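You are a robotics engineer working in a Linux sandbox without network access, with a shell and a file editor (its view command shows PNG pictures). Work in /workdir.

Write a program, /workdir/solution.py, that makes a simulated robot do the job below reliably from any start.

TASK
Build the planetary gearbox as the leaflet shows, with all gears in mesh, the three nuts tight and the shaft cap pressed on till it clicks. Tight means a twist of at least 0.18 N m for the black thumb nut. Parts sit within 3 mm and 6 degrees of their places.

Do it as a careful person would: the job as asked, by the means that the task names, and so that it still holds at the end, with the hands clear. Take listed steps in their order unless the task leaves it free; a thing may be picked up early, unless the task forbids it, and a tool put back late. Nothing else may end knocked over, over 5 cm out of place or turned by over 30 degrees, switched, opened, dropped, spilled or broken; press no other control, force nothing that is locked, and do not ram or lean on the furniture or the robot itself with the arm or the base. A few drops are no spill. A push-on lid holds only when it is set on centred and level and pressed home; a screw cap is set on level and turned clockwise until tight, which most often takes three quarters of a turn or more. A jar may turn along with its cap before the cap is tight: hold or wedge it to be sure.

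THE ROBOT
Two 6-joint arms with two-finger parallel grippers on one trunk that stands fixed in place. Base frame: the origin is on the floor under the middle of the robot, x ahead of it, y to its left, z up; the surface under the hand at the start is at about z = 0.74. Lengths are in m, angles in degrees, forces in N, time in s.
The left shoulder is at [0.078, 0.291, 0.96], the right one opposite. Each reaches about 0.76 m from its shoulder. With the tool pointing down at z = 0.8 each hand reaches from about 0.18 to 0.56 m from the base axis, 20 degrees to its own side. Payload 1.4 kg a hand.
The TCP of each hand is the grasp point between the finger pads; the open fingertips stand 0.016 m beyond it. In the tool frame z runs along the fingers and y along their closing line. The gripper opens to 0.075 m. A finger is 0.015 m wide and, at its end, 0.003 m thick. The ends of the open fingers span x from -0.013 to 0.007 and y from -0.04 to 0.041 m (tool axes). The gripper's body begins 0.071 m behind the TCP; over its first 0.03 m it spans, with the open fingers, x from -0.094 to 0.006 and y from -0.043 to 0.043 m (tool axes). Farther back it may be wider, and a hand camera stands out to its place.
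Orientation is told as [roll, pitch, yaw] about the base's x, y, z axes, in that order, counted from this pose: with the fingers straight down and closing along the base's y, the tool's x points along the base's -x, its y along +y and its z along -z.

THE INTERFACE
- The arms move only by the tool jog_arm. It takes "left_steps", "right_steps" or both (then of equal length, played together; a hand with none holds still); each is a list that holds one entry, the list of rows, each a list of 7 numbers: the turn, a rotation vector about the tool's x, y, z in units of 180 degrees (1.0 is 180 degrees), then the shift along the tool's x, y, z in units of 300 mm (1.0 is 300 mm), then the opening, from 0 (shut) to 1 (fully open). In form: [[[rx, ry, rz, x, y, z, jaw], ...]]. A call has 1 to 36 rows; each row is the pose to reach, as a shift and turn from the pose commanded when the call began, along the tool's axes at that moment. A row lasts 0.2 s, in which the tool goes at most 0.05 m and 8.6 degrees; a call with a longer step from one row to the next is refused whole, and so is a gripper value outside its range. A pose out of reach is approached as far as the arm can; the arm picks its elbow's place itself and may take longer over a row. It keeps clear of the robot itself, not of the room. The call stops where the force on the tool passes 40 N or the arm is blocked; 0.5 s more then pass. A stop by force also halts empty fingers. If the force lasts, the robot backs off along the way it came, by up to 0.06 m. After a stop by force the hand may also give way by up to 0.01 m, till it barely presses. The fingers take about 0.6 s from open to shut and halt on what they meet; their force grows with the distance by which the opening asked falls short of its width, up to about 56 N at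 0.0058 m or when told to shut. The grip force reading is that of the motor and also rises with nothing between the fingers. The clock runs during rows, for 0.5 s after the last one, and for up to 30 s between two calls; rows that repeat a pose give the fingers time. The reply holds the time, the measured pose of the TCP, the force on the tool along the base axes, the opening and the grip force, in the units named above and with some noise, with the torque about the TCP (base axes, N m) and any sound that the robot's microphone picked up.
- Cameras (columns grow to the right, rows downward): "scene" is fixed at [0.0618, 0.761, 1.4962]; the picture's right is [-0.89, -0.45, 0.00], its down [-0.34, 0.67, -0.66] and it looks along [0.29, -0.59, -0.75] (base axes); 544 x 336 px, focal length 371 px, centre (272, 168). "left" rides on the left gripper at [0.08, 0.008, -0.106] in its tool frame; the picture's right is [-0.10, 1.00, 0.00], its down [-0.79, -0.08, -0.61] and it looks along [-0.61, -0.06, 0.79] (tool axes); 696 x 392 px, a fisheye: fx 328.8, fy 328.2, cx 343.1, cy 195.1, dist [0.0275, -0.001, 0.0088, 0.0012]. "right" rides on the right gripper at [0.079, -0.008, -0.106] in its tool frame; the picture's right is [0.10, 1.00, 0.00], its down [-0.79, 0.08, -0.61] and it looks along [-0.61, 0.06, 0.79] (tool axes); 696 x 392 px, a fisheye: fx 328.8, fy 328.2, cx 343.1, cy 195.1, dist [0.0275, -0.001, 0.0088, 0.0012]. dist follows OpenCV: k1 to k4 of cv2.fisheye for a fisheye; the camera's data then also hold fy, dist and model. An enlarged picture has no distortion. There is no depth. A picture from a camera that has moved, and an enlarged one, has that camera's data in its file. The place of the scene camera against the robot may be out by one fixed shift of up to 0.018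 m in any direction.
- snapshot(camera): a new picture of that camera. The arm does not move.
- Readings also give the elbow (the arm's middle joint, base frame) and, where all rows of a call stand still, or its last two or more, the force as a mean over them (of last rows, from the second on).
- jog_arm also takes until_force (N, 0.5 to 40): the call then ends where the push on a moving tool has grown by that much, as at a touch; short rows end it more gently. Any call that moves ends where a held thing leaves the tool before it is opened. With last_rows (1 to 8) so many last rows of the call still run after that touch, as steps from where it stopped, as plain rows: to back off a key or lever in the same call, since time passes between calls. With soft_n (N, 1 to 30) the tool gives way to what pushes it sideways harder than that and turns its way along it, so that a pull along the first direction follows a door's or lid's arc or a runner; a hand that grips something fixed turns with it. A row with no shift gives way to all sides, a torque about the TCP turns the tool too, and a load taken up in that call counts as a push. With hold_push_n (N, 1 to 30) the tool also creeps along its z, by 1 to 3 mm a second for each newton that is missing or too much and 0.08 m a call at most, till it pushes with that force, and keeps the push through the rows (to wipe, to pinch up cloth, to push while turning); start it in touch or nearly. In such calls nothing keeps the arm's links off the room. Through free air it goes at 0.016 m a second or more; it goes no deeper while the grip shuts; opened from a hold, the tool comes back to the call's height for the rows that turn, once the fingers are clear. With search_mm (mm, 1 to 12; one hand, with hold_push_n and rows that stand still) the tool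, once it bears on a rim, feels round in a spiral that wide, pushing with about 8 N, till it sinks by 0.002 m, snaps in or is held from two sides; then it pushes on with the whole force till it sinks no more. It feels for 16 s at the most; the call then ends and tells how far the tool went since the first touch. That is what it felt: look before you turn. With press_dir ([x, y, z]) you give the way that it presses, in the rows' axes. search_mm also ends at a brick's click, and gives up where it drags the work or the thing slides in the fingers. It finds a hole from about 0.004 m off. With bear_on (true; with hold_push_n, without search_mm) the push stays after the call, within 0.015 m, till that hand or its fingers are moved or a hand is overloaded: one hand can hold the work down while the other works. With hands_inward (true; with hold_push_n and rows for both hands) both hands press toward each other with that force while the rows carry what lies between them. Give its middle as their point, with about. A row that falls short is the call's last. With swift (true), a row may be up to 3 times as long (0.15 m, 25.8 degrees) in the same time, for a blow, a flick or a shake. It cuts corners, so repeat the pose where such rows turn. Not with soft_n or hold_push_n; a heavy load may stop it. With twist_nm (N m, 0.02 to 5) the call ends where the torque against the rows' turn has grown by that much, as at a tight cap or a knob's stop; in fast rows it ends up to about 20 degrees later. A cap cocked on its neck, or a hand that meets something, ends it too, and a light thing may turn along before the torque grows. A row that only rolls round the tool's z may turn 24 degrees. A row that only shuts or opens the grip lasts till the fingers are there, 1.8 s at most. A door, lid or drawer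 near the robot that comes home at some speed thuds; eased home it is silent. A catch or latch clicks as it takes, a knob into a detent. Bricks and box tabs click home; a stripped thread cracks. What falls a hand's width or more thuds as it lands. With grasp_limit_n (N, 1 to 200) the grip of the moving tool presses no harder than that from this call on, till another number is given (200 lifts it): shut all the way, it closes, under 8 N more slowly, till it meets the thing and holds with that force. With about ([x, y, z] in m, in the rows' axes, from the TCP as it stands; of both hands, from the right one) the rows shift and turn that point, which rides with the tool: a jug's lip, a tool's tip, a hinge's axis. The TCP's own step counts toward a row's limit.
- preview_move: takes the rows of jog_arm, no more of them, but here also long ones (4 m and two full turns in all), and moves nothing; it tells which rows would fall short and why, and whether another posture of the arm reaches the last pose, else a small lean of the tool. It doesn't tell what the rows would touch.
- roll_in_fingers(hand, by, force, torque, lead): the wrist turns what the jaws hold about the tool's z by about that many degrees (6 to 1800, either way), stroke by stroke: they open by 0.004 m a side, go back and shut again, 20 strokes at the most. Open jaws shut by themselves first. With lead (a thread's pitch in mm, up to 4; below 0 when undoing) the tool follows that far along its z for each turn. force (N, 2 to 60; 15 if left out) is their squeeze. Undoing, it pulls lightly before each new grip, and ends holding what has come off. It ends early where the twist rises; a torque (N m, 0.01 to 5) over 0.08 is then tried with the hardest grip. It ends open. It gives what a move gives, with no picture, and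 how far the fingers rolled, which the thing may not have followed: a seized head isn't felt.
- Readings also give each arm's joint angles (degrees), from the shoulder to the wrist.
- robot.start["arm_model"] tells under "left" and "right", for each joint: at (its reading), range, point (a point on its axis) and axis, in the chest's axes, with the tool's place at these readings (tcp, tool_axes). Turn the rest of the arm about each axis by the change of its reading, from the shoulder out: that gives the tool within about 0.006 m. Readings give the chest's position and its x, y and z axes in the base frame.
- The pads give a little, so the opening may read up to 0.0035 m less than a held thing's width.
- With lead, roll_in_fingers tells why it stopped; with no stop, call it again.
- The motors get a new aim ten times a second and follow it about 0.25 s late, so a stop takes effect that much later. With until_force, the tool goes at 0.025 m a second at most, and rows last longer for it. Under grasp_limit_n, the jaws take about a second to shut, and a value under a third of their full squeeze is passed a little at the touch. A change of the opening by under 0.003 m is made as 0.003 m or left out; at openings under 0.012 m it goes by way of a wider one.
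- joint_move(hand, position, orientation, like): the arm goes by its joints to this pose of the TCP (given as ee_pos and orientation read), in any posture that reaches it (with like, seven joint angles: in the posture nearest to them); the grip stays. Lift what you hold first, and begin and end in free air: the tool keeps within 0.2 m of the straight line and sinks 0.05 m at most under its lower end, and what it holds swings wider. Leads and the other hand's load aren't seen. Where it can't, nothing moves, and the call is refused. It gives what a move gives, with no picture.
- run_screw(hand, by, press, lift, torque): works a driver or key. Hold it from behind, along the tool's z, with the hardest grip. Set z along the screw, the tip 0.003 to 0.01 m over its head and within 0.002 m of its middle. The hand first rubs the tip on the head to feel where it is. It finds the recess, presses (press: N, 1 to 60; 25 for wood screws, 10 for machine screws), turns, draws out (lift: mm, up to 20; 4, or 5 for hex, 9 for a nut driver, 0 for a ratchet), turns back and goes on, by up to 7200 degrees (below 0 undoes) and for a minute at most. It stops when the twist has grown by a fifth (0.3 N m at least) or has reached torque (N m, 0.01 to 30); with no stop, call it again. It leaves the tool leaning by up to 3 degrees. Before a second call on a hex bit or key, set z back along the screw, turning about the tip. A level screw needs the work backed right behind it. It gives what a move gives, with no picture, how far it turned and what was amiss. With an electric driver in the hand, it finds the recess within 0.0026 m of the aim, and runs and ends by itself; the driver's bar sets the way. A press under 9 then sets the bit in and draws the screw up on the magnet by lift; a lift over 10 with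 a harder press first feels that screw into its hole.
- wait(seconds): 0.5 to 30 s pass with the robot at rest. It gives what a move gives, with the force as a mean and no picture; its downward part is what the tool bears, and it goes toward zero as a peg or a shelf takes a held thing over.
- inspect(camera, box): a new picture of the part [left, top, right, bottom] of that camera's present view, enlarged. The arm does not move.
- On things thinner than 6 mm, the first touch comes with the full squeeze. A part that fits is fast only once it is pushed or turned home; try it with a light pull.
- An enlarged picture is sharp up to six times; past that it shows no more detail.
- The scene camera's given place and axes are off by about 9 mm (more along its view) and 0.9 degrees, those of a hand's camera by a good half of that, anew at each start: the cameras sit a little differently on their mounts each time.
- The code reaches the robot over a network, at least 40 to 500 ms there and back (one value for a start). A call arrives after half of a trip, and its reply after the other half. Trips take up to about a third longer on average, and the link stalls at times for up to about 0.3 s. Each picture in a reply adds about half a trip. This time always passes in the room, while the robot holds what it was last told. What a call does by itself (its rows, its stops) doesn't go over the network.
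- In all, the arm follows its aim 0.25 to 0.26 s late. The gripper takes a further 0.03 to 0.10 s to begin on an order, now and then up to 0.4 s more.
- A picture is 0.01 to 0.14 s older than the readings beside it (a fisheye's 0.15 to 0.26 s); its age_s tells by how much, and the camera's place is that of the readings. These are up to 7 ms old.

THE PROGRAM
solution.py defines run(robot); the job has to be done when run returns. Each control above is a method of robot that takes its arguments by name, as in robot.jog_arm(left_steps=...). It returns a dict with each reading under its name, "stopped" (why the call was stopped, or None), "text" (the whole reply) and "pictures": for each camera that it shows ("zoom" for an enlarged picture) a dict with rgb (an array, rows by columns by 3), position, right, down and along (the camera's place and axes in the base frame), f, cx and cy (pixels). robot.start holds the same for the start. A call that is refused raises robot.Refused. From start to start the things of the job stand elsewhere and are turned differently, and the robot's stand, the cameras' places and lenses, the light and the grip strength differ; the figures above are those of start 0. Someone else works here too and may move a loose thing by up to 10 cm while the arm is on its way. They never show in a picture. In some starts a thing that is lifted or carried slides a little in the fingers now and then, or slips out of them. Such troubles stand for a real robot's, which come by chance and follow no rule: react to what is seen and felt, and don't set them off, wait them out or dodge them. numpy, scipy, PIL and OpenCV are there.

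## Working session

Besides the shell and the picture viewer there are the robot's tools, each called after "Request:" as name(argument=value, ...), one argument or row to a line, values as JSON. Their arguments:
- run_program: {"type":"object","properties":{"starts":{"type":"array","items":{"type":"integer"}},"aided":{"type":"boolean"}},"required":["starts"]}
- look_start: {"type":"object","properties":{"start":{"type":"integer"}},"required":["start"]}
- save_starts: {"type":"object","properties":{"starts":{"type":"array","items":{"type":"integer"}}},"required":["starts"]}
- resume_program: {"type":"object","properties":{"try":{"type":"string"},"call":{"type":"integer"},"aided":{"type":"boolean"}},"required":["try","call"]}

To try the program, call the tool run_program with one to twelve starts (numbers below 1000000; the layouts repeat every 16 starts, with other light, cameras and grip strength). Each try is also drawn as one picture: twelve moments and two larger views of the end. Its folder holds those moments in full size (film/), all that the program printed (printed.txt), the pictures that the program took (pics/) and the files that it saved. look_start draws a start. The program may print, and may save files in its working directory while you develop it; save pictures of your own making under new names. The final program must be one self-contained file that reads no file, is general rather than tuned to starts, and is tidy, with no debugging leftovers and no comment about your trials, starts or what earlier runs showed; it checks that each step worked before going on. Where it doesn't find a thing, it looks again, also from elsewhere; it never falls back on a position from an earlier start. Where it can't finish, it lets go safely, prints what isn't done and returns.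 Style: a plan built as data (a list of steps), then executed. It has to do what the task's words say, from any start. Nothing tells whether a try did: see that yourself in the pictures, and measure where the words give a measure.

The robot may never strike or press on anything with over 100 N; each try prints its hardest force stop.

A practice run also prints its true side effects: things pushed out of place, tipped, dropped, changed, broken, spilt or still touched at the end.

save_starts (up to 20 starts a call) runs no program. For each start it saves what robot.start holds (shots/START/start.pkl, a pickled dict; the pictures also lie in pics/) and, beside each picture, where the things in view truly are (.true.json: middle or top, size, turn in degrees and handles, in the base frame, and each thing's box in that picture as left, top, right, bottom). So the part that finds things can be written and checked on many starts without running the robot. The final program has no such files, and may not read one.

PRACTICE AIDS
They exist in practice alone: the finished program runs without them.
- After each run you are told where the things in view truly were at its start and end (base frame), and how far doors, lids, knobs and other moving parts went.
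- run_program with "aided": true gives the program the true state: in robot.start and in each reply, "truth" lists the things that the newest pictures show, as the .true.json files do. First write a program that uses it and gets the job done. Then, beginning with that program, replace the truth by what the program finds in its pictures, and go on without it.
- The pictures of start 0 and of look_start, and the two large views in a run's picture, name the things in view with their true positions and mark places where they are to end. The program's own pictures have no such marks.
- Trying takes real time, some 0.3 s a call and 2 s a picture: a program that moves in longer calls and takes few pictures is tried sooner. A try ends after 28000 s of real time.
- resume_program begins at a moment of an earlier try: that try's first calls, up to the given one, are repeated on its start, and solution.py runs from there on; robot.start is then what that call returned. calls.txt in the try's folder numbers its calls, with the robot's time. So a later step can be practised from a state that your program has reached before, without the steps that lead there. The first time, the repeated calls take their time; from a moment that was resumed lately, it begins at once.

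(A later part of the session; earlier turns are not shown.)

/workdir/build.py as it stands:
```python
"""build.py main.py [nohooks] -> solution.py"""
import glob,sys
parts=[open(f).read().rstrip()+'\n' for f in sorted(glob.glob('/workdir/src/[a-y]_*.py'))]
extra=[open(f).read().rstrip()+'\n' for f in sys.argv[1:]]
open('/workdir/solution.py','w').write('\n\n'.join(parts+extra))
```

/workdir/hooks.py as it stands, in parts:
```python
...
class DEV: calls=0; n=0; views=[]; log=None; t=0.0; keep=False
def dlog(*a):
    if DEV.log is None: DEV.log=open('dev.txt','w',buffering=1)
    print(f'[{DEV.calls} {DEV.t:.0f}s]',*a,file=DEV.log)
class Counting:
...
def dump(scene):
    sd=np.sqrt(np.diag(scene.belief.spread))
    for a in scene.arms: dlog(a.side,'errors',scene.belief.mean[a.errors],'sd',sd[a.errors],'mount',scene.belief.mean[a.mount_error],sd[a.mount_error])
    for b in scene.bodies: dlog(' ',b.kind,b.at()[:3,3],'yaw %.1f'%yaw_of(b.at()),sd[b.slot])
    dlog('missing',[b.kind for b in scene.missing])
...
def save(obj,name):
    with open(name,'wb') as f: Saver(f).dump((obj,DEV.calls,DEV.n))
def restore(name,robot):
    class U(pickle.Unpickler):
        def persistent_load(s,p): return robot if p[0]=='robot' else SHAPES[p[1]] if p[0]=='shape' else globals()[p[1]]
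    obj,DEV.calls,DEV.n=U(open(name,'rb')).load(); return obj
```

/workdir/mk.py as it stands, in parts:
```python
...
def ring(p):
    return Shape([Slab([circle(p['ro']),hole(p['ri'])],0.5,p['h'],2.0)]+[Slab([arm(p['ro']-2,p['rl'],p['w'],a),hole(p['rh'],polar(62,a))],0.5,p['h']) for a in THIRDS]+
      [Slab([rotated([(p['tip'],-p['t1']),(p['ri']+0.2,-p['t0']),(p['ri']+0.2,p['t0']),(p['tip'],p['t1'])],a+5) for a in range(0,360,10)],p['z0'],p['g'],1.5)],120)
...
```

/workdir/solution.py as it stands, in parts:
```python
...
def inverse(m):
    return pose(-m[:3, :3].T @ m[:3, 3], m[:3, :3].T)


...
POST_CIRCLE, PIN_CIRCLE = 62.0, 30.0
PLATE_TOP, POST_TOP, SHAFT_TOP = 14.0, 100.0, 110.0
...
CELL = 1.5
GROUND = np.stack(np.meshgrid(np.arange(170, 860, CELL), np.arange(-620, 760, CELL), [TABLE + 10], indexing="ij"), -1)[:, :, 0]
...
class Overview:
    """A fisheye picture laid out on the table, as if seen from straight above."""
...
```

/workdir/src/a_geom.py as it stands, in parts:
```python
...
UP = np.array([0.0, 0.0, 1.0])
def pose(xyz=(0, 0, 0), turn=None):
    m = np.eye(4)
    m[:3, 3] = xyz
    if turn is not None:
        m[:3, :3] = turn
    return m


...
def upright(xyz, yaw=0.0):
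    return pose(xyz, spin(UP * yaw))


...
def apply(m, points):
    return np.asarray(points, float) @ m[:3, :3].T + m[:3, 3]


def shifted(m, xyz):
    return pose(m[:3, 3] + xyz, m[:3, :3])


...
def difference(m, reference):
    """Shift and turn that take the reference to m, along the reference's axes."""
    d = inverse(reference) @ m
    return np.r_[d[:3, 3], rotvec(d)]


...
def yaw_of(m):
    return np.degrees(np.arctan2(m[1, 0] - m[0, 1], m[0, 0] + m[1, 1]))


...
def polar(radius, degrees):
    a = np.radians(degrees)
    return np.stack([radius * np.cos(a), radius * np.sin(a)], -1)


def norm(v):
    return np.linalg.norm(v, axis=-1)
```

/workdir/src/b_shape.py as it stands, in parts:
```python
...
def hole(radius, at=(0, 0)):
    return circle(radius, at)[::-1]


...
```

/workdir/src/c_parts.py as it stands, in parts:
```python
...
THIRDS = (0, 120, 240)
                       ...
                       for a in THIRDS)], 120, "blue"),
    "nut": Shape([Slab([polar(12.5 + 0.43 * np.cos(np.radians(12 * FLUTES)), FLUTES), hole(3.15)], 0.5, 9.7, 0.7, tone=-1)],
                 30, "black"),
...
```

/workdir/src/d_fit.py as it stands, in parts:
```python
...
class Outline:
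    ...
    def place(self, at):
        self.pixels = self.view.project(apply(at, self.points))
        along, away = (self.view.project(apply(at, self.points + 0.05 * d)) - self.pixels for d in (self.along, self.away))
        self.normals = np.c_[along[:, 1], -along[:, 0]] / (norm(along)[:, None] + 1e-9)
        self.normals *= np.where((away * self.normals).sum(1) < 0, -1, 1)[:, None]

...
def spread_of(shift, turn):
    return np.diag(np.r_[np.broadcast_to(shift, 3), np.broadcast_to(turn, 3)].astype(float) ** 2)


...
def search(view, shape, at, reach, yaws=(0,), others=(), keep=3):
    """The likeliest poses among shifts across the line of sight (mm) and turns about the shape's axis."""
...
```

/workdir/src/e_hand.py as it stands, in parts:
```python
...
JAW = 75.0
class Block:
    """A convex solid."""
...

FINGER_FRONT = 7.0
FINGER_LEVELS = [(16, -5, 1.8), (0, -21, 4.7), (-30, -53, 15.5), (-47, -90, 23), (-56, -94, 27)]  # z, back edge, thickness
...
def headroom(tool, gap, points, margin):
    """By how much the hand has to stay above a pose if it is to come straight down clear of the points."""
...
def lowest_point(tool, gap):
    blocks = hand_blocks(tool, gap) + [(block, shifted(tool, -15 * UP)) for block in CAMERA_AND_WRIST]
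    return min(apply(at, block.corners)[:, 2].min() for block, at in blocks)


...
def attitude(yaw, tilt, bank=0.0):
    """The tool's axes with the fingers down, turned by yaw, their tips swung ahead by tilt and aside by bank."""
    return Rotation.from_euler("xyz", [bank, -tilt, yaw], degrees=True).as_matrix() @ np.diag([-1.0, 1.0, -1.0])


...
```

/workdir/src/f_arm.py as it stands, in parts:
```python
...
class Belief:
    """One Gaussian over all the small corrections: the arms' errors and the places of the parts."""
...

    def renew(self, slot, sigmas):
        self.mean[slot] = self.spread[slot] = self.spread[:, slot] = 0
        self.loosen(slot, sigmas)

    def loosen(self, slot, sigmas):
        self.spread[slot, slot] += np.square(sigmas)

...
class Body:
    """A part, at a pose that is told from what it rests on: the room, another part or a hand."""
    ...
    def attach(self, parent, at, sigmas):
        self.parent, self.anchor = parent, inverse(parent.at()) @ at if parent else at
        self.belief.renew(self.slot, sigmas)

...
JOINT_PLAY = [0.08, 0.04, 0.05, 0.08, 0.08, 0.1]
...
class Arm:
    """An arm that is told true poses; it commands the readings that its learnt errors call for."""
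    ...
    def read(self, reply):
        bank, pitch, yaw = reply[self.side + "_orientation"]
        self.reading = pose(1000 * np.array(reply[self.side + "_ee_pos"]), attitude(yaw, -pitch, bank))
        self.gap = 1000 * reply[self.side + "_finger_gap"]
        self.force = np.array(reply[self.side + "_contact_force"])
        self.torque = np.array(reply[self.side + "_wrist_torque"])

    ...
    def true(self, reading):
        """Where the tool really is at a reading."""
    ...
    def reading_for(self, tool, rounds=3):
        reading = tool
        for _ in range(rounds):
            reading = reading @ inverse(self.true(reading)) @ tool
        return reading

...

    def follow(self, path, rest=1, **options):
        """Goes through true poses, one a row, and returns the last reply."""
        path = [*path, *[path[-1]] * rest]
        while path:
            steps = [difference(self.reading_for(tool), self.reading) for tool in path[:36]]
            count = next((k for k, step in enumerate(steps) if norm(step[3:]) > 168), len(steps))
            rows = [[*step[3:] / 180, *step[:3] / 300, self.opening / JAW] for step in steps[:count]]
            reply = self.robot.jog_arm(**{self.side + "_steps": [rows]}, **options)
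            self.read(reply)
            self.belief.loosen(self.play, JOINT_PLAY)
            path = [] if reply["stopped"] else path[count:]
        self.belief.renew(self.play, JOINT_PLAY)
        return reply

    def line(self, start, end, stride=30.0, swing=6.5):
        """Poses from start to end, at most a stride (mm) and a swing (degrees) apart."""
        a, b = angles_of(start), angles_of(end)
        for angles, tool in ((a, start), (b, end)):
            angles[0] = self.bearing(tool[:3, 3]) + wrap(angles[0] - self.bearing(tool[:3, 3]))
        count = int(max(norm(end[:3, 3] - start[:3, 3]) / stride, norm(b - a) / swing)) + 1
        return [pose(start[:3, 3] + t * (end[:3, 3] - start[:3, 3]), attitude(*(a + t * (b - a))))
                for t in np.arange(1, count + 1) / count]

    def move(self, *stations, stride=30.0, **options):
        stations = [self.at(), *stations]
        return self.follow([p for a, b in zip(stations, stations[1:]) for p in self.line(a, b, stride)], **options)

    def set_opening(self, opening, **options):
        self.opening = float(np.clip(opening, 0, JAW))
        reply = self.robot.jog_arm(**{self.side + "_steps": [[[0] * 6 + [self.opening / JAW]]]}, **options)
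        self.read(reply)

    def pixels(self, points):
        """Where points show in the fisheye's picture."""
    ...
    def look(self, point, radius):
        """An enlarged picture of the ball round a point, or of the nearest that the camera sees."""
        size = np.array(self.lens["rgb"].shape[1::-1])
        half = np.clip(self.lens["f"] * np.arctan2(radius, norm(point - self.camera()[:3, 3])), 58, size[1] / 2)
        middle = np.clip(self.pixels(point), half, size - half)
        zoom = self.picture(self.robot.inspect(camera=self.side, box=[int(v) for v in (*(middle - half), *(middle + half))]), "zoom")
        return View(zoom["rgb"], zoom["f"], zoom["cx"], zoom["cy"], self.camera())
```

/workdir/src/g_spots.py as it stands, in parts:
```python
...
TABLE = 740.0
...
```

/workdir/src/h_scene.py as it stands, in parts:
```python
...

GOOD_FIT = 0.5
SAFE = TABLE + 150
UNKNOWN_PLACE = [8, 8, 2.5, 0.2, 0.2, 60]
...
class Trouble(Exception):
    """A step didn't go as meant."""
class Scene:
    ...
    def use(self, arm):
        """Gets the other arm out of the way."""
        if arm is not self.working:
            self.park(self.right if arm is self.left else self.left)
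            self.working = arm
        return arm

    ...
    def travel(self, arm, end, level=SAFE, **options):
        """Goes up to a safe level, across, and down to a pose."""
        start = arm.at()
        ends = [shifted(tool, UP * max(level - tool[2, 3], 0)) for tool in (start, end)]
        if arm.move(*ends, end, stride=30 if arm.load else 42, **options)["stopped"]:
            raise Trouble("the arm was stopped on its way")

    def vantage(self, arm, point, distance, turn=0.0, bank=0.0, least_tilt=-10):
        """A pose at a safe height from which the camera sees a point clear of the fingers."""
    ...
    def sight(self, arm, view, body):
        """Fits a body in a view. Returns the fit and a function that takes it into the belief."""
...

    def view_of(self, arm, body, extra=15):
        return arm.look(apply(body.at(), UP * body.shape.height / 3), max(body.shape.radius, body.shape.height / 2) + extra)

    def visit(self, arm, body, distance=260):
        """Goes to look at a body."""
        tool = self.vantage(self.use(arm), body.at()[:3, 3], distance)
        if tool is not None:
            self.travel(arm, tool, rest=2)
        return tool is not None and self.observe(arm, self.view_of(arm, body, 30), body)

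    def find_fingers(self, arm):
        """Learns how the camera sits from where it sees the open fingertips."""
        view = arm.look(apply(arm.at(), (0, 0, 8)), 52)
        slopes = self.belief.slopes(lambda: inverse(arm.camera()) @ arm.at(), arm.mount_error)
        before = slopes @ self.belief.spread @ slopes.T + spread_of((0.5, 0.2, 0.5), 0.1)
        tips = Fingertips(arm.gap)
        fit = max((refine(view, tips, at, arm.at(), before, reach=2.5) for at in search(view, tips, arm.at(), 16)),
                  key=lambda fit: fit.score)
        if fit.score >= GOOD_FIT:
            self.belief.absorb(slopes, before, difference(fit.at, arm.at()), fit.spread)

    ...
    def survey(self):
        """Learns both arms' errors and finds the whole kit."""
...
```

View /workdir/v/m.png

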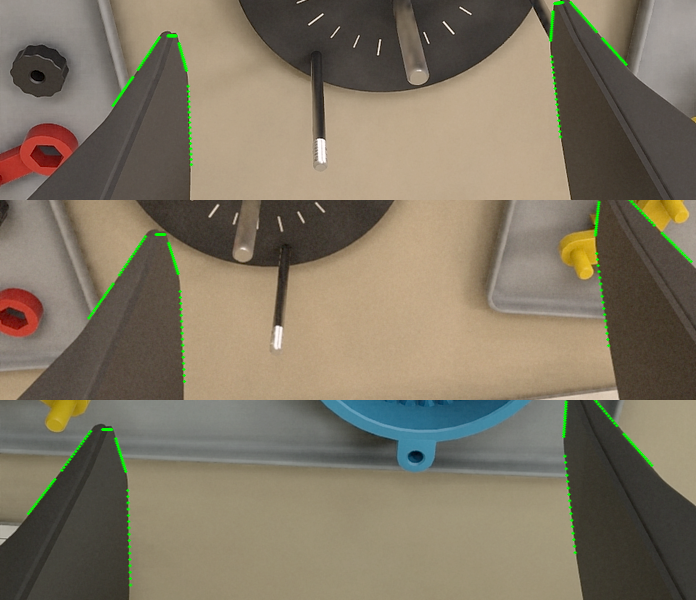

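```bash
cd /workdir
python - <<'E'
s=open('/workdir/src/c_parts.py').read()
s=s.replace("polar(12.5 + 0.43 *","polar(12.78 + 0.4 *").replace("hole(3.15)], 0.5, 9.7,","hole(3.2)], 0.5, 9.9,")
open('/workdir/src/c_parts.py','w').write(s)
s=open('/workdir/src/h_scene.py').read()
s=s.replace("spread_of((0.5, 0.2, 0.5), 0.1)","spread_of((0.5, 0.3, 0.5), 0.8)").replace("search(view, tips, arm.at(), 16)","search(view, tips, arm.at(), 20)")
open('/workdir/src/h_scene.py','w').write(s)
s=open('/workdir/src/e_hand.py').read()
old=s[s.index('FINGER_FRONT = 7.0'):s.index('PALM = ')]
new='''FINGER_LEVELS = [(16, 5, -5, 2.2), (0, 7, -21, 4.7), (-30, 8, -53, 15.5), (-47, 8, -90, 23), (-56, 8, -94, 27)]
FINGER = [Block((x, y, z) for z, front, back, thickness in pair for x in (front, back) for y in (0, thickness))
          for pair in zip(FINGER_LEVELS, FINGER_LEVELS[1:])]
'''
s=s.replace(old,new); open('/workdir/src/e_hand.py','w').write(s)
s=open('/workdir/src/f_arm.py').read()
s=s.replace('''    def renew(self, slot, sigmas):
        self.mean[slot] = self.spread[slot] = self.spread[:, slot] = 0
        self.loosen(slot, sigmas)
''','''    def renew(self, slot, sigmas, kept=0.0):
        """Forgets all but a share of what was known of some corrections."""
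        self.mean[slot] *= kept
        self.spread[slot] *= kept
        self.spread[:, slot] *= kept
        self.loosen(slot, np.sqrt(1 - kept ** 2) * np.asarray(sigmas))
''')
old=s[s.index('    def follow(self'):s.index('    def line(self')]
new='''    def follow(self, path, rest=1, **options):
        """Goes through true poses, one a row, and returns the last reply."""
        path, start = [*path, *[path[-1]] * rest], self.reading
        while path:
            steps = [difference(self.reading_for(tool), self.reading) for tool in path[:36]]
            count = next((k for k, step in enumerate(steps) if norm(step[3:]) > 168), len(steps))
            rows = [[*step[3:] / 180, *step[:3] / 300, self.opening / JAW] for step in steps[:count]]
            reply = self.robot.jog_arm(**{self.side + "_steps": [rows]}, **options)
            self.read(reply)
            path = [] if reply["stopped"] else path[count:]
        self.belief.renew(self.play, JOINT_PLAY, 0.85 * np.exp(-norm(difference(self.reading, start)) / 100))
        return reply

'''
s=s.replace(old,new); open('/workdir/src/f_arm.py','w').write(s)
E
cat > src/i_ways.py <<'E'
# ------------------------------------------------------------------ choosing an arm, a grip and a way to the seat

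NIP = np.array([0.5, 0.0, 12.5])
TILTS = (0, 10, 20, 28, 36, 44)
ROUND = range(0, 180, 15)
GRIPS = {  # where in the part, direction of closing, width, height of the fingertips
    "base": [((0, 0), a, 8, 92) for a in ROUND],
    "spacer": [((0, 0), a, 16, 2) for a in ROUND],
    "red carrier": [(polar(21, a), a + 90, 17, 2.5) for a in THIRDS],
    "yellow carrier": [(polar(21, a), a + 90, 17, 21) for a in THIRDS],
    "ring": [(polar(51, a + b), a + b, 6, 13.5) for a in THIRDS for b in (30, 45, 60, 75, 90)],
    "planet": [((0, 0), a, 16, 11.5) for a in ROUND],
    "sun": [((0, 0), a, 18, 23) for a in ROUND],
    "bridge": [(polar(r, a), a + 90, 18, 1.8) for a in THIRDS for r in (30, 42)],
    "nut": [((0, 0), a, 26, 2) for a in ROUND],
    "crank": [((0, 0), a, 28, 2) for a in range(45, 136, 15)] + [((38, 0), a, 14, 16) for a in ROUND],
    "cap": [((0, 0), a, 18, 3.5) for a in ROUND],
}
OPEN_TO_TAKE, OPEN_TO_LEAVE = 15.0, 8.0


class Grip:
    """A way to hold a part: the tool's pose in the part's frame."""

    def __init__(self, xy, closing, width, tips, tilt):
        axes = attitude(closing - 90, tilt)
        depth = ((NIP - FINGER[0].corners) @ axes[2]).max()
        self.hold, self.width, self.tilt = pose(np.r_[xy, tips + depth] - axes @ NIP, axes), width, tilt


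def grips_of(kind):
    return [Grip(xy, closing + flip, width, tips, tilt)
            for tilt in TILTS for xy, closing, width, tips in GRIPS[kind] for flip in (0, 180)]


class Seat:
    """Where a part is to go: a place in a host's frame, the yaws allowed there, and the top of what it slides onto."""

    def __init__(self, host, place, yaws, entry):
        self.host, self.place, self.yaws, self.entry = host, place, yaws, entry

    def at(self, yaw, above=0.0):
        local = upright(self.place + above * UP, yaw)
        return self.host.at() @ local if self.host else local

    def depth(self):
        return self.entry - self.place[2]


class Room:
    """Rates poses of the hand among the things as they stand."""

    def __init__(self, bodies):
        self.points = np.vstack([apply(body.at(), body.shape.skin) for body in bodies])
        self.known = {}

    def rate(self, arm, tool, gap, most):
        """The strain of going down to a pose and the height at which the hand has to stop above it, at most `most`."""
        key = (arm.side, gap, *np.round(tool[:3].ravel(), 1))
        if key not in self.known:
            self.known[key] = np.inf, 0.0
            if arm.ease(tool) > 2:
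                above = max(headroom(tool, gap, self.points, 2.0), TABLE - lowest_point(tool, gap))
                ease = min(arm.ease(shifted(tool, UP * rise)) for rise in (above, max(SAFE - tool[2, 3], 0)))
                if ease > 2:
                    self.known[key] = (max(22 - ease, 0) / 10) ** 2, above
        strain, above = self.known[key]
        return (strain + above / 7 if above <= most else np.inf), above

    def landing(self, arm, hold, width, seat):
        """The cost, yaw and height of the best way to let a held part into a seat."""
        rated = [(self.rate(arm, seat.at(yaw) @ hold, width + OPEN_TO_LEAVE, max(seat.depth() - 6, 1.5)), yaw) for yaw in seat.yaws]
        return min((cost, yaw, above) for (cost, above), yaw in rated)


def best_way(arms, bodies, candidates, seats):
    """The cheapest choice of part, arm, grip and seat, led by its cost; None if there is none."""
    room, best = Room(bodies), None
    takings = []
    for body, arm in itertools.product(candidates, arms):
        at = body.at()
        if body.shape.period == 0 or body.kind in ("planet", "sun", "nut"):
            at = at @ upright((0, 0, 0), 0)
        for grip in grips_of(body.kind) if norm(at[:2, 3] - arm.shoulder[:2]) < 720 else ():
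            cost = ((grip.tilt - 10) / 12) ** 2 + room.rate(arm, at @ grip.hold, grip.width + OPEN_TO_TAKE, 1.0)[0]
            takings.append((cost, body, arm, grip))
    for cost, body, arm, grip in sorted(takings, key=lambda taking: taking[0]):
        if cost == np.inf or (best and cost > best[0]):
            break
        for seat in seats:
            total = cost + room.landing(arm, grip.hold, grip.width, seat)[0]
            if total < (best[0] if best else np.inf):
                best = total, body, arm, grip, seat
    return best
E
cat > t9.py <<'E'
from load import *
import json,time
def layout(k):
    T={}
    for f in glob.glob(f'shots/{k}/pics/*.true.json'):
        for t in json.load(open(f))['things']: T[(t['name'],tuple(t['centre']))]=t
    return list(T.values())
N={'gearbox base':'base','red planet carrier':'red carrier','yellow planet carrier':'yellow carrier','ring gear':'ring','planet gear':'planet','sun gear':'sun','gearbox bridge':'bridge','crank handle':'crank','white spacer':'spacer'}
OFF={'base':90,'red carrier':30,'yellow carrier':30,'ring':90,'planet':90,'sun':90,'bridge':90,'crank':0}
def world(k,dyaw=0,move=True):
    class F: start=pickle.load(open(f'shots/{k}/start.pkl','rb'))
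    B=Belief(); arms=[Arm(F,s,B) for s in ('left','right')]; bodies=[]
    def add(kind,p,yaw): b=Body(B,kind); b.anchor=upright(p,yaw); bodies.append(b); return b
    for t in layout(k):
        kind=N[t['name']]; p=np.r_[np.array(t['centre'][:2])*1000,t['foot_top_z'][0]*1000]; yaw=t['yaw']+OFF.get(kind,0)
        if kind=='crank': p[:2]-=polar(15.5,yaw)
        add(kind,p,yaw)
    g=lambda kind:[b for b in bodies if b.kind==kind]
    sp=[b.anchor[:3,3] for b in g('spacer')]; add('spacer',2*sp[1]-sp[0] if sp[1][1]<sp[0][1] else 2*sp[0]-sp[1],0)
    s=g('sun')[0].anchor[:3,3]
    for d in ((63,-17),(135,157),(140,215)): add('nut',s+np.r_[d,0],0)
    add('cap',s+(250,60,0),0)
    base=g('base')[0]
    if move:
        x=max(min(b.anchor[0,3] for b in bodies)+35,330); base.anchor[0,3]=min(x,base.anchor[0,3])
    base.anchor=base.anchor@upright((0,0,0),dyaw)
    return arms,bodies,base
def plan(k,dyaw=0):
    arms,bodies,base=world(k,dyaw); out=[]; placed=[]
    def do(kind,seats):
        t=time.time(); c=[b for b in bodies if b.kind==kind and b not in placed]
        c=sorted(c,key=lambda b:norm(b.at()[:2,3]-base.at()[:2,3]))[:1]
        w=best_way(arms,bodies,c,seats)
        if w is None: b=c[0]; seat=seats[0]; yaw=seat.yaws[0]; out.append(f'{kind[:3]}:NONE')
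        else:
            cost,b,arm,grip,seat=w; _,yaw,above=Room(bodies).landing(arm,grip.hold,grip.width,seat); out.append(f'{kind[:3]}:{arm.side[0]}{grip.tilt}/{above:.0f}')
        b.anchor=seat.at(yaw); placed.append(b); seats.remove(seat); return b
    ANY=range(0,360,15); P=lambda r,a,z:np.r_[polar(r,a),z]
    s=[Seat(base,P(62,a,14),ANY,100) for a in THIRDS]
    for _ in range(3): do('spacer',s)
    red=do('red carrier',[Seat(base,P(0,0,14),ANY,110)]); do('ring',[Seat(base,P(0,0,24),THIRDS,100)])
    s=[Seat(red,P(30,a,10),range(0,360,30),28) for a in THIRDS]
    for _ in range(3): do('planet',s)
    y=do('yellow carrier',[Seat(base,P(0,0,24),range(0,360,30),110)]); do('ring',[Seat(base,P(0,0,52),THIRDS,100)])
    s=[Seat(y,P(30,a,28),range(0,360,30),46) for a in THIRDS]
    for _ in range(3): do('planet',s)
    sun=do('sun',[Seat(base,P(0,0,52),range(0,360,30),110)]); do('bridge',[Seat(base,P(0,0,80),THIRDS,100)])
    s=[Seat(base,P(62,a,88),ANY,100) for a in THIRDS]
    for _ in range(3): do('nut',s)
    do('crank',[Seat(sun,P(0,0,36),range(30,360,60),47)]); do('cap',[Seat(base,P(0,0,101),ANY,110)])
    print(k,base.at()[:2,3].round(),round(yaw_of(base.at())%120),' '.join(out),flush=True)
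if __name__=='__main__':
    for k in map(int,sys.argv[1:]): plan(k)
E
time (python t9.py 0 1 2 3 4 5 6 7 & python t9.py 8 9 10 11 12 13 14 15; wait)
```

```text
0 [372. 153.] 10 spa:l10/14 spa:l10/14 spa:l10/14 red:l0/14 rin:l10/2 pla:l10/0 pla:l10/5 pla:l10/5 yel:l10/0 rin:l10/0 pla:l20/0 pla:l20/0 pla:l28/0 sun:r28/0 bri:r20/0 nut:l20/0 nut:r20/0 nut:r28/0 cra:r20/0 cap:r28/0
8 [330.  61.] 63 spa:l10/14 spa:l10/14 spa:l10/14 red:l0/14 rin:l10/2 pla:r10/0 pla:l20/0 pla:r10/5 yel:l10/0 rin:l10/0 pla:r10/0 pla:r20/0 pla:r20/0 sun:r10/0 bri:r10/0 nut:r10/0 nut:r10/0 nut:r20/0 cra:r10/0 cap:r10/0
9 [330.   1.] 107 spa:l10/14 spa:l10/14 spa:l10/14 red:l0/14 rin:l10/2 pla:r10/0 pla:r10/0 pla:r10/5 yel:l10/0 rin:l10/0 pla:r10/0 pla:r20/0 pla:r20/0 sun:r10/0 bri:r10/0 nut:r10/0 nut:r10/0 nut:r10/0 cra:r10/0 cap:r10/0
1 [330.  47.] 106 spa:l10/14 spa:l10/14 spa:l10/14 red:l0/15 rin:l10/2 pla:r10/0 pla:r10/0 pla:r10/5 yel:l10/0 rin:l10/0 pla:r10/0 pla:r20/0 pla:r20/0 sun:r10/0 bri:r10/0 nut:r10/0 nut:r10/0 nut:r10/0 cra:r10/0 cap:r10/0
10 [422.  43.] 113 spa:l10/14 spa:l10/14 spa:l20/10 red:l20/12 rin:l10/2 pla:r10/0 pla:r20/11 pla:r20/11 yel:l20/0 rin:l10/0 pla:r10/0 pla:r20/0 pla:r20/4 sun:r20/0 bri:r20/0 nut:r20/0 nut:r10/0 nut:r20/0 cra:r28/0 cap:r36/0
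2 [330. 107.] 105 spa:l10/14 spa:l10/14 spa:l10/14 red:l0/14 rin:l10/2 pla:l10/0 pla:r10/0 pla:r20/11 yel:l10/0 rin:l10/0 pla:l10/0 pla:r10/0 pla:l20/0 sun:r20/0 bri:r10/0 nut:r10/0 nut:l20/0 nut:r20/0 cra:r10/0 cap:r10/0
11 [330.  53.] 115 spa:l10/14 spa:l10/14 spa:l10/14 red:l0/14 rin:l10/2 pla:r10/0 pla:r10/0 pla:r10/5 yel:l10/0 rin:l10/0 pla:r10/0 pla:r20/0 pla:r20/0 sun:r10/0 bri:r10/0 nut:r10/0 nut:r10/0 nut:r10/0 cra:r10/0 cap:r10/0
3 [330. 172.] 82 spa:l10/14 spa:l10/14 spa:l10/14 red:l0/14 rin:l10/2 pla:l10/0 pla:l10/0 pla:l10/5 yel:l10/0 rin:l10/0 pla:l10/0 pla:l20/0 pla:l20/0 sun:r28/0 bri:r20/0 nut:l10/0 nut:l20/0 nut:r20/0 cra:r20/0 cap:r28/0
12 [330. 109.] 3 spa:l10/14 spa:l10/14 spa:l10/14 red:l0/15 rin:l10/2 pla:l10/0 pla:r10/0 pla:l10/5 yel:l10/0 rin:l10/0 pla:r10/0 pla:r20/0 pla:r20/0 sun:r10/0 bri:r10/0 nut:r10/0 nut:r20/0 nut:r20/0 cra:r44/0 cap:r20/0
4 [354. 107.] 50 spa:l10/14 spa:l10/14 spa:l10/14 red:l0/15 rin:l10/2 pla:l10/0 pla:r20/1 pla:l20/11 yel:l10/0 rin:l10/0 pla:r20/0 pla:r20/0 pla:r20/0 sun:r20/0 bri:r20/0 nut:r10/0 nut:r10/0 nut:r28/0 cra:r20/0 cap:r20/0
13 [372.  83.] 90 spa:l10/14 spa:l10/14 spa:l10/14 red:l0/14 rin:l10/2 pla:l10/0 pla:r20/0 pla:r20/11 yel:l10/0 rin:l10/0 pla:r10/0 pla:r20/0 pla:r20/0 sun:r20/0 bri:r10/0 nut:r10/0 nut:r20/0 nut:r28/0 cra:r20/0 cap:r20/0
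5 [415. 160.] 71 spa:l10/14 spa:l10/14 spa:l10/14 red:l20/12 rin:l10/2 pla:l10/0 pla:l20/1 pla:l20/11 yel:l10/0 rin:l20/0 pla:l28/0 pla:l28/0 pla:r28/6 sun:r36/0 bri:r28/0 nut:l28/0 nut:r20/0 nut:r28/0 cra:r36/0 cap:r36/0
14 [330.  97.] 5 spa:l10/14 spa:l10/14 spa:l10/14 red:l0/14 rin:l10/2 pla:l10/0 pla:l10/0 pla:r10/0 yel:l10/0 rin:l10/0 pla:r10/0 pla:r20/0 pla:r20/0 sun:r10/0 bri:r10/0 nut:r10/0 nut:r20/0 nut:r20/0 cra:r10/0 cap:r10/0
6 [422.  90.] 98 spa:l10/14 spa:l10/14 spa:l20/10 red:l20/12 rin:l10/2 pla:l10/0 pla:l20/1 pla:l20/11 yel:l20/0 rin:l28/0 pla:r20/0 pla:r28/10 pla:r28/11 sun:r20/0 bri:r20/0 nut:r20/0 nut:r28/0 nut:r28/0 cra:r28/0 cap:r36/0
15 [372. 213.] 52 spa:l10/14 spa:l10/14 spa:l10/14 red:l20/12 rin:l10/2 pla:l10/0 pla:l10/5 pla:l10/5 yel:l10/0 rin:l20/0 pla:l10/0 pla:l10/0 pla:l20/0 sun:l28/0 bri:l36/0 nut:l20/0 nut:l20/0 nut:l36/0 cra:l28/0 cap:r36/0
7 [364. 207.] 115 spa:l10/14 spa:l10/14 spa:l10/14 red:l20/12 rin:l10/2 pla:l10/0 pla:l10/0 pla:l10/5 yel:l10/0 rin:l20/0 pla:l10/0 pla:l10/0 pla:l20/0 sun:l28/0 bri:r28/0 nut:l10/0 nut:l20/0 nut:r20/0 cra:l36/0 cap:r36/0
real	1m38.917s
user	3m16.401s
sys	0m0.116s
```

```bash
cd /workdir && python - <<'E'
s=open('/workdir/src/i_ways.py').read()
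s=s.replace('''        if body.shape.period == 0 or body.kind in ("planet", "sun", "nut"):
            at = at @ upright((0, 0, 0), 0)
''','')
s=s.replace("self.hold, self.width, self.tilt = pose(np.r_[xy, tips + depth] - axes @ NIP, axes), width, tilt","self.hold = pose(np.r_[xy, tips + depth] - axes @ NIP, axes)\n        self.width, self.tips, self.tilt = width, tips, tilt")
open('/workdir/src/i_ways.py','w').write(s)
s=open('/workdir/src/f_arm.py').read()
old=s[s.index('    def move(self'):s.index('    def set_opening')]
new='''    def move(self, *stations, stride=30.0, **options):
        """Goes in straight lines through some poses, dwelling at each."""
        path, here = [], self.at()
        for station in stations:
            if norm(difference(station, here)) > 0.5 or (station is stations[-1] and not path):
                path += [*path[-1:], *self.line(here, station, stride)]
                here = station
        return self.follow(path, **options)

'''
s=s.replace(old,new); open('/workdir/src/f_arm.py','w').write(s)
s=open('/workdir/src/h_scene.py').read()
s=s.replace('''    def view_of(self''','''    def track(self, arm, view, body, drift):
        """Like observe, for a body that may have moved by about drift since it was last seen."""
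        fit, take = self.sight(arm, view, body)
        if fit.score < SURE_FIT:
            spread = self.belief.spread.copy()
            self.belief.loosen(body.slot, drift)
            moved, take_moved = self.sight(arm, view, body)
            if moved.score > max(fit.score + 0.05, GOOD_FIT):
                fit, take = moved, take_moved
            else:
                self.belief.spread = spread
        if fit.score >= GOOD_FIT:
            take()
        return fit.score >= GOOD_FIT

    def lose(self, body):
        self.bodies.remove(body)
        self.missing.append(body)

    def view_of(self''').replace("GOOD_FIT = 0.5\n","GOOD_FIT, SURE_FIT = 0.5, 0.75\n")
open('/workdir/src/h_scene.py','w').write(s)
E
cat > src/j_work.py <<'E'
# ------------------------------------------------------------------ taking parts and putting them in their seats

PUSHED = [8, 8, 0.5, 0.1, 0.1, 10]
IN_HAND = [0.7, 0.7, 0.6, 0.7, 0.7, 1.5]
SLID = [3, 3, 3, 5, 5, 5]
SEATED = [0.3, 0.3, 0.25, 0.3, 0.3, 0.3]
UNSEATED = [0.5, 0.5, 6, 3, 3, 10]
TURNING = ("red carrier", "yellow carrier", "planet", "sun", "crank", "nut")
SLOW = 12.0


class Workshop(Scene):
    """The moves that the building is made of."""

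    def __init__(self, robot, kinds):
        super().__init__(robot, kinds)
        self.seated = []

    def loose(self, kind):
        return [body for body in self.bodies if body.kind == kind and body not in self.seated]

    def rise(self, arm, level=SAFE):
        tool = arm.at()
        arm.move(shifted(tool, UP * max(level - tool[2, 3], 0)), stride=SLOW, rest=2)

    def take(self, arm, body, grip):
        """Looks at a part from just above, goes down and grips it."""
        self.use(arm).opening = grip.width + OPEN_TO_TAKE
        planned, clear = body.at(), UP * (body.shape.height - grip.tips + 12)
        self.travel(arm, shifted(planned @ grip.hold, clear + 12 * UP), rest=2)
        if not self.track(arm, self.view_of(arm, body, 25), body, PUSHED):
            self.lose(body)
            raise Trouble(f"the {body.kind} is no longer where it was")
        tool = body.at() @ grip.hold
        if norm(difference(tool, planned @ grip.hold)) > 14:
            raise Trouble(f"the {body.kind} has been moved")
        arm.move(shifted(tool, clear), tool, stride=8, rest=2)
        if norm(difference(arm.at(), tool)[:3]) > 1.2:
            arm.move(tool, rest=2)
        arm.set_opening(0)
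        if not grip.width - 4.5 < arm.gap < grip.width + 2.5:
            arm.set_opening(grip.width + OPEN_TO_TAKE)
            self.rise(arm)
            self.belief.loosen(body.slot, PUSHED)
            raise Trouble(f"the grip on the {body.kind} missed")
        at = body.at()
        off_centre = (inverse(arm.at()) @ at @ grip.hold @ pose(NIP))[1, 3]
        body.attach(arm, shifted(at, -off_centre * arm.at()[:3, 1]), IN_HAND)
        arm.load = body

    def let_go(self, arm, grip, host, at, sigmas):
        body, arm.load = arm.load, None
        arm.set_opening(grip.width + OPEN_TO_LEAVE)
        body.attach(host, at, sigmas)
        self.rise(arm)

    def free_spot(self, wish):
        """The place nearest to a wish where the base has bare table all round it, or None."""
        self.travel(self.use(self.left), self.vantage(self.left, wish, 350), rest=2)
        overview = Overview(self.left)
        hues = cv2.medianBlur(overview.rgb, 9) + 1.0
        hues /= hues.sum(2, keepdims=True)
        from_base = norm(GROUND[..., :2] - self.base.at()[:2, 3])
        around = overview.valid & (np.abs(from_base - 92) < 6)
        if not around.any():
            return None
        bare = (overview.valid & (norm(hues - np.median(hues[around], axis=0)) < 0.04)) | (from_base < 88)
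        room = CELL * cv2.distanceTransform(bare.astype(np.uint8), cv2.DIST_L2, 5)
        best = np.unravel_index((norm(GROUND - wish) + 6 * np.maximum(92 - room, 0)).argmin(), room.shape)
        return GROUND[best] if room[best] > 80 else None

    def draw_base_near(self):
        """Sets the base down where both arms reach all over it, unless it stands there."""
        at = self.base.at()
        nearest = min(body.at()[0, 3] for body in self.bodies)
        wish = np.array([max(nearest + 35, 330), at[1, 3], TABLE])
        spot = self.free_spot(wish) if at[0, 3] > wish[0] + 25 else None
        if spot is None or spot[0] > at[0, 3] - 15:
            return
        seat = Seat(None, np.r_[spot[:2], at[2, 3]], [yaw_of(at)], at[2, 3])
        way = best_way(self.arms, self.bodies, [self.base], [seat], leave_out=[self.base])
        if way is None:
            raise Trouble("the base is out of reach")
        _, _, arm, grip, _ = way
        self.take(arm, self.base, grip)
        end = seat.at(seat.yaws[0]) @ grip.hold
        arm.move(shifted(arm.at(), 14 * UP), stride=5)
        arm.move(shifted(end, 12 * UP), stride=SLOW)
        arm.move(end, stride=3, rest=2)
        at = self.base.at()
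        self.let_go(arm, grip, None, upright(np.r_[at[:2, 3], seat.place[2]], yaw_of(at)), [4, 4, 1, 0.15, 0.15, 3])
        if not self.visit(arm, self.base):
            self.lose(self.base)
            raise Trouble("the base didn't get where it was to go")

    def landmarks(self, seat):
        """The parts of the gearbox that tell best where a seat is."""
        rings = [body for body in self.seated if body.kind in ("ring", "bridge")]
        return [self.base, *rings[-1:], *([seat.host] if seat.host is not self.base else [])]

    def watch(self, arm, seat, body):
        """Takes one picture of the gearbox and a part. Returns whether the part was seen."""
        for part in self.seated:
            self.belief.loosen(part.slot, [0.05, 0.05, 0, 0, 0, 1.0 if part.kind in TURNING else 0.05])
        self.belief.loosen(self.base.slot, [0.3, 0.3, 0, 0, 0, 0.2])
        middle = 0.65 * apply(body.at(), UP * body.shape.height / 3) + 0.35 * apply(self.base.at(), 40 * UP)
        view = arm.look(middle, 80)
        seen = [self.track(arm, view, part, PUSHED if part is self.base else [0, 0, 0, 0, 0, 15 if part.kind in TURNING else 0])
                for part in self.landmarks(seat)]
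        if not any(seen):
            raise Trouble("the gearbox isn't where it was")
        return self.track(arm, view, body, SLID if body is arm.load else UNSEATED)

    def line_up(self, arm, seat, yaw, above, within):
        """Brings the held part to a height over its seat, looking and correcting until it is there."""
        body = arm.load
        for _ in range(4):
            if not self.watch(arm, seat, body):
                raise Trouble(f"the {body.kind} isn't seen in the hand")
            miss = difference(body.at(), seat.at(yaw, above))
            if norm(miss[:2]) < within and abs(miss[2]) < 3 and norm(miss[3:]) < 2:
                return
            goal = seat.at(yaw, above) @ inverse(body.local())
            arm.move(shifted(goal, UP * max(miss[2], 0)), goal, stride=SLOW, rest=2)

    def insert(self, arm, grip, seat):
        """Carries the held part over its seat and slides it on as far as the hand can follow. Returns its yaw."""
        body = arm.load
        room = Room([other for other in self.bodies if other is not body])
        cost, yaw, above = room.landing(arm, inverse(body.local()), grip.width, seat)
        if cost == np.inf:
            raise Trouble(f"the {body.kind} can't be brought to its seat as it is held")

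        def tool(height):
            return seat.at(yaw, height) @ inverse(body.local())

        over_all = self.base.at()[2, 3] + SHAFT_TOP + 12 - seat.at(yaw)[2, 3]
        self.rise(arm, tool(over_all)[2, 3])
        self.travel(arm, tool(over_all), rest=2)
        self.line_up(arm, seat, yaw, seat.depth() + 5, 1.2)
        entered = max(above, seat.depth() - 9)
        reply = arm.move(tool(seat.depth() + 3), tool(entered), stride=2.5, until_force=16)
        seen = self.watch(arm, seat, body)
        miss = difference(body.at(), seat.at(yaw, entered))
        dlog("entered", miss, reply["stopped"])
        if not seen or miss[2] > 3 or norm(miss[:2]) > 2.5:
            raise Trouble(f"the {body.kind} didn't slide on")
        if entered > above + 1:
            arm.move(tool(above + 0.5), stride=5, until_force=20)
            dlog("down", difference(body.at(), seat.at(yaw, above)), reply["stopped"])
        return yaw

    def sits(self, arm, seat, body):
        """Whether a part is seen to be down in its seat."""
        if not self.watch(arm, seat, body):
            return False
        miss = difference(body.at(), seat.at(yaw_of(body.local())))
        dlog("sits", body.kind, miss)
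        return norm(miss[:2]) < 2 and abs(miss[2]) < 1.6 and norm(miss[3:5]) < 3

    def fit_part(self, kind, seats):
        """Takes a part of a kind and puts it into one of some seats, which is struck off."""
        nearest = sorted(self.loose(kind), key=lambda body: norm(body.at()[:2, 3] - self.base.at()[:2, 3]))
        way = best_way(self.arms, self.bodies, nearest[:1], seats)
        if way is None:
            raise Trouble(f"there is no way to bring the {kind} to its seat")
        cost, body, arm, grip, seat = way
        dlog("WAY", kind, arm.side, "tilt", grip.tilt, "cost %.1f" % cost)
        self.take(arm, body, grip)
        yaw = self.insert(arm, grip, seat)
        self.let_go(arm, grip, seat.host, seat.at(yaw), np.add(SEATED, [0, 0, 0, 0, 0, 4 if kind in TURNING else 0]))
        if not self.sits(arm, seat, body):
            raise Trouble(f"the {kind} doesn't sit in its seat")
        self.seated.append(body)
        seats.remove(seat)
E
python - <<'E'
s=open('/workdir/src/i_ways.py').read()
s=s.replace("def best_way(arms, bodies, candidates, seats):","def best_way(arms, bodies, candidates, seats, leave_out=()):")
s=s.replace("room, best = Room(bodies), None","room, best = Room(bodies), None\n    after = Room([body for body in bodies if body not in candidates])")
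s=s.replace("total = cost + room.landing","total = cost + after.landing").replace(", leave_out=()","")
open('/workdir/src/i_ways.py','w').write(s)
s=open('/workdir/src/j_work.py').read()
s=s.replace(", leave_out=[self.base]","")
open('/workdir/src/j_work.py','w').write(s)
E
cat > src/k_plan.py <<'E'
# ------------------------------------------------------------------ the plan

ANY_YAW = range(0, 360, 15)


def on_posts(z):
    return lambda shop: [Seat(shop.base, np.r_[polar(POST_CIRCLE, a), z], ANY_YAW, POST_TOP) for a in THIRDS]


def on_shaft(z):
    return lambda shop: [Seat(shop.base, z * UP, ANY_YAW, SHAFT_TOP)]


def over_posts(z):
    return lambda shop: [Seat(shop.base, z * UP, THIRDS, POST_TOP)]


def last_seated(shop, kind):
    return [body for body in shop.seated if body.kind == kind][-1]


def on_pins(kind, z):
    """Planets on a carrier's pins, turned so that their teeth meet the gaps of the ring."""
    def seats(shop):
        host = last_seated(shop, kind)
        phase = -3 * yaw_of(host.local())
        return [Seat(host, np.r_[polar(PIN_CIRCLE, a), z], phase + np.arange(0, 360, 30), z + 18) for a in THIRDS]
    return seats


def between_planets(kind, z):
    """A sun gear on the shaft, turned so that its teeth meet the gaps of a carrier's planets."""
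    return lambda shop: [Seat(shop.base, z * UP, 4 * yaw_of(last_seated(shop, kind).local()) + np.arange(0, 360, 30), SHAFT_TOP)]


def on_hexagon(shop):
    return [Seat(last_seated(shop, "sun"), 36 * UP, range(30, 360, 60), 47)]


PLAN = [
    ("spacer", 3, on_posts(14)),
    ("red carrier", 1, on_shaft(14)),
    ("ring", 1, over_posts(24)),
    ("planet", 3, on_pins("red carrier", 10)),
    ("yellow carrier", 1, between_planets("red carrier", 24)),
    ("ring", 1, over_posts(52)),
    ("planet", 3, on_pins("yellow carrier", 28)),
    ("sun", 1, between_planets("yellow carrier", 52)),
    ("bridge", 1, over_posts(80)),
    ("nut", 3, on_posts(88)),
    ("crank", 1, on_hexagon),
    ("cap", 1, on_shaft(101)),
]
E
cat > m_dev.py <<'E'
import traceback
def run(robot):
    robot=Counting(robot); DEV.keep=False
    cfg=dict(resume=None,stop=20); exec(open('/workdir/cfg.py').read(),cfg)
    if cfg['resume']:
        shop=restore('/workdir/runs/'+cfg['resume'],robot)
        for a in shop.arms:
            if a.side+'_ee_pos' in robot.start: a.read(robot.start)
    else:
        shop=Workshop(robot,['base']+[k for k,n,_ in PLAN for _ in range(n)]); shop.survey(); dump(shop); shop.draw_base_near(); shop.k=0
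    steps=[(k,f,n) for k,n,f in PLAN for _ in range(n)]
    try:
        while len(shop.seated)<cfg['stop']:
            k=len(shop.seated); kind,f,n=steps[k]; save(shop,f'state_{k:02d}_c{DEV.calls}.pkl'); dlog('STEP',k,kind)
            seats=[s for s in f(shop) if not any(b.kind==kind and norm(b.at()[:3,3]-s.at(0)[:3,3])<6 for b in shop.seated)]
            shop.fit_part(kind,seats)
        save(shop,f'state_{len(shop.seated):02d}_c{DEV.calls}.pkl')
    except Trouble as e: print('TROUBLE',e); dlog('TROUBLE',e)
    print('seated',len(shop.seated))
E
echo "resume=None; stop=15" > cfg.py; python build.py hooks.py m_dev.py && python -c "
import runpy; runpy.run_path('solution.py')"
```

```text
(no output)
```

Request:
run_program(
  starts=[16],
)

```text
start 16: the program crashed; ended at 85 s after 70 calls; force stops 0; side effects: none; picture: runs/010_start16/film.png
truly, at the start (base frame, m): gearbox base middle [0.459, 0.153, 0.795], turned -80.0 degrees; red planet carrier middle [0.341, 0.321, 0.758], turned -81.0 degrees; yellow planet carrier middle [0.511, 0.327, 0.767], turned -106.0 degrees; ring gear middle [0.36, 0.48, 0.758], turned -119.0 degrees; planet gear middle [0.337, -0.01, 0.753], turned -90.0 degrees; planet gear middle [0.337, -0.078, 0.753], turned -73.0 degrees; planet gear middle [0.337, -0.146, 0.753], turned -56.0 degrees; ring gear middle [0.509, 0.492, 0.758], turned -91.0 degrees; planet gear middle [0.405, -0.014, 0.753], turned -81.0 degrees; planet gear middle [0.405, -0.082, 0.753], turned -64.0 degrees; planet gear middle [0.405, -0.15, 0.753], turned -47.0 degrees; sun gear middle [0.34, -0.22, 0.767], turned -90.0 degrees; gearbox bridge middle [0.512, -0.185, 0.748], turned -82.0 degrees; crank handle middle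 [0.551, -0.074, 0.76], turned -148.0 degrees; white spacer middle [0.404, 0.389, 0.749], turned -91.0 degrees; white spacer middle [0.425, 0.341, 0.749], turned -91.0 degrees
truly, at the end (base frame, m): gearbox base middle [0.459, 0.153, 0.795], turned -80.0 degrees; red planet carrier middle [0.341, 0.321, 0.758], turned -81.0 degrees; yellow planet carrier middle [0.511, 0.327, 0.767], turned -106.0 degrees; ring gear middle [0.36, 0.48, 0.758], turned -119.0 degrees; planet gear middle [0.337, -0.01, 0.753], turned -90.0 degrees; planet gear middle [0.337, -0.078, 0.753], turned -73.0 degrees; planet gear middle [0.337, -0.146, 0.753], turned -56.0 degrees; ring gear middle [0.509, 0.492, 0.758], turned -91.0 degrees; planet gear middle [0.405, -0.014, 0.753], turned -81.0 degrees; planet gear middle [0.405, -0.082, 0.753], turned -64.0 degrees; planet gear middle [0.405, -0.15, 0.753], turned -47.0 degrees; sun gear middle [0.34, -0.22, 0.767], turned -90.0 degrees; gearbox bridge middle [0.512, -0.185, 0.748], turned -82.0 degrees; crank handle middle [0.551, -0.074, 0.76], turned -148.0 degrees; white spacer middle [0.404, 0.389, 0.749], turned -91.0 degrees; white spacer middle [0.425, 0.341, 0.749], turned -91.0 degrees
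Traceback (most recent call last):
  File "solution.py", line 1432, in run
    shop=Workshop(robot,['base']+[k for k,n,_ in PLAN for _ in range(n)]); shop.survey(); dump(shop); shop.draw_base_near(); shop.k=0
                                                                           ~~~~~~~~~~~^^
  File "solution.py", line 1030, in survey
    raise Trouble("the base wasn't found")
<run_path>.Trouble: the base wasn't found
```

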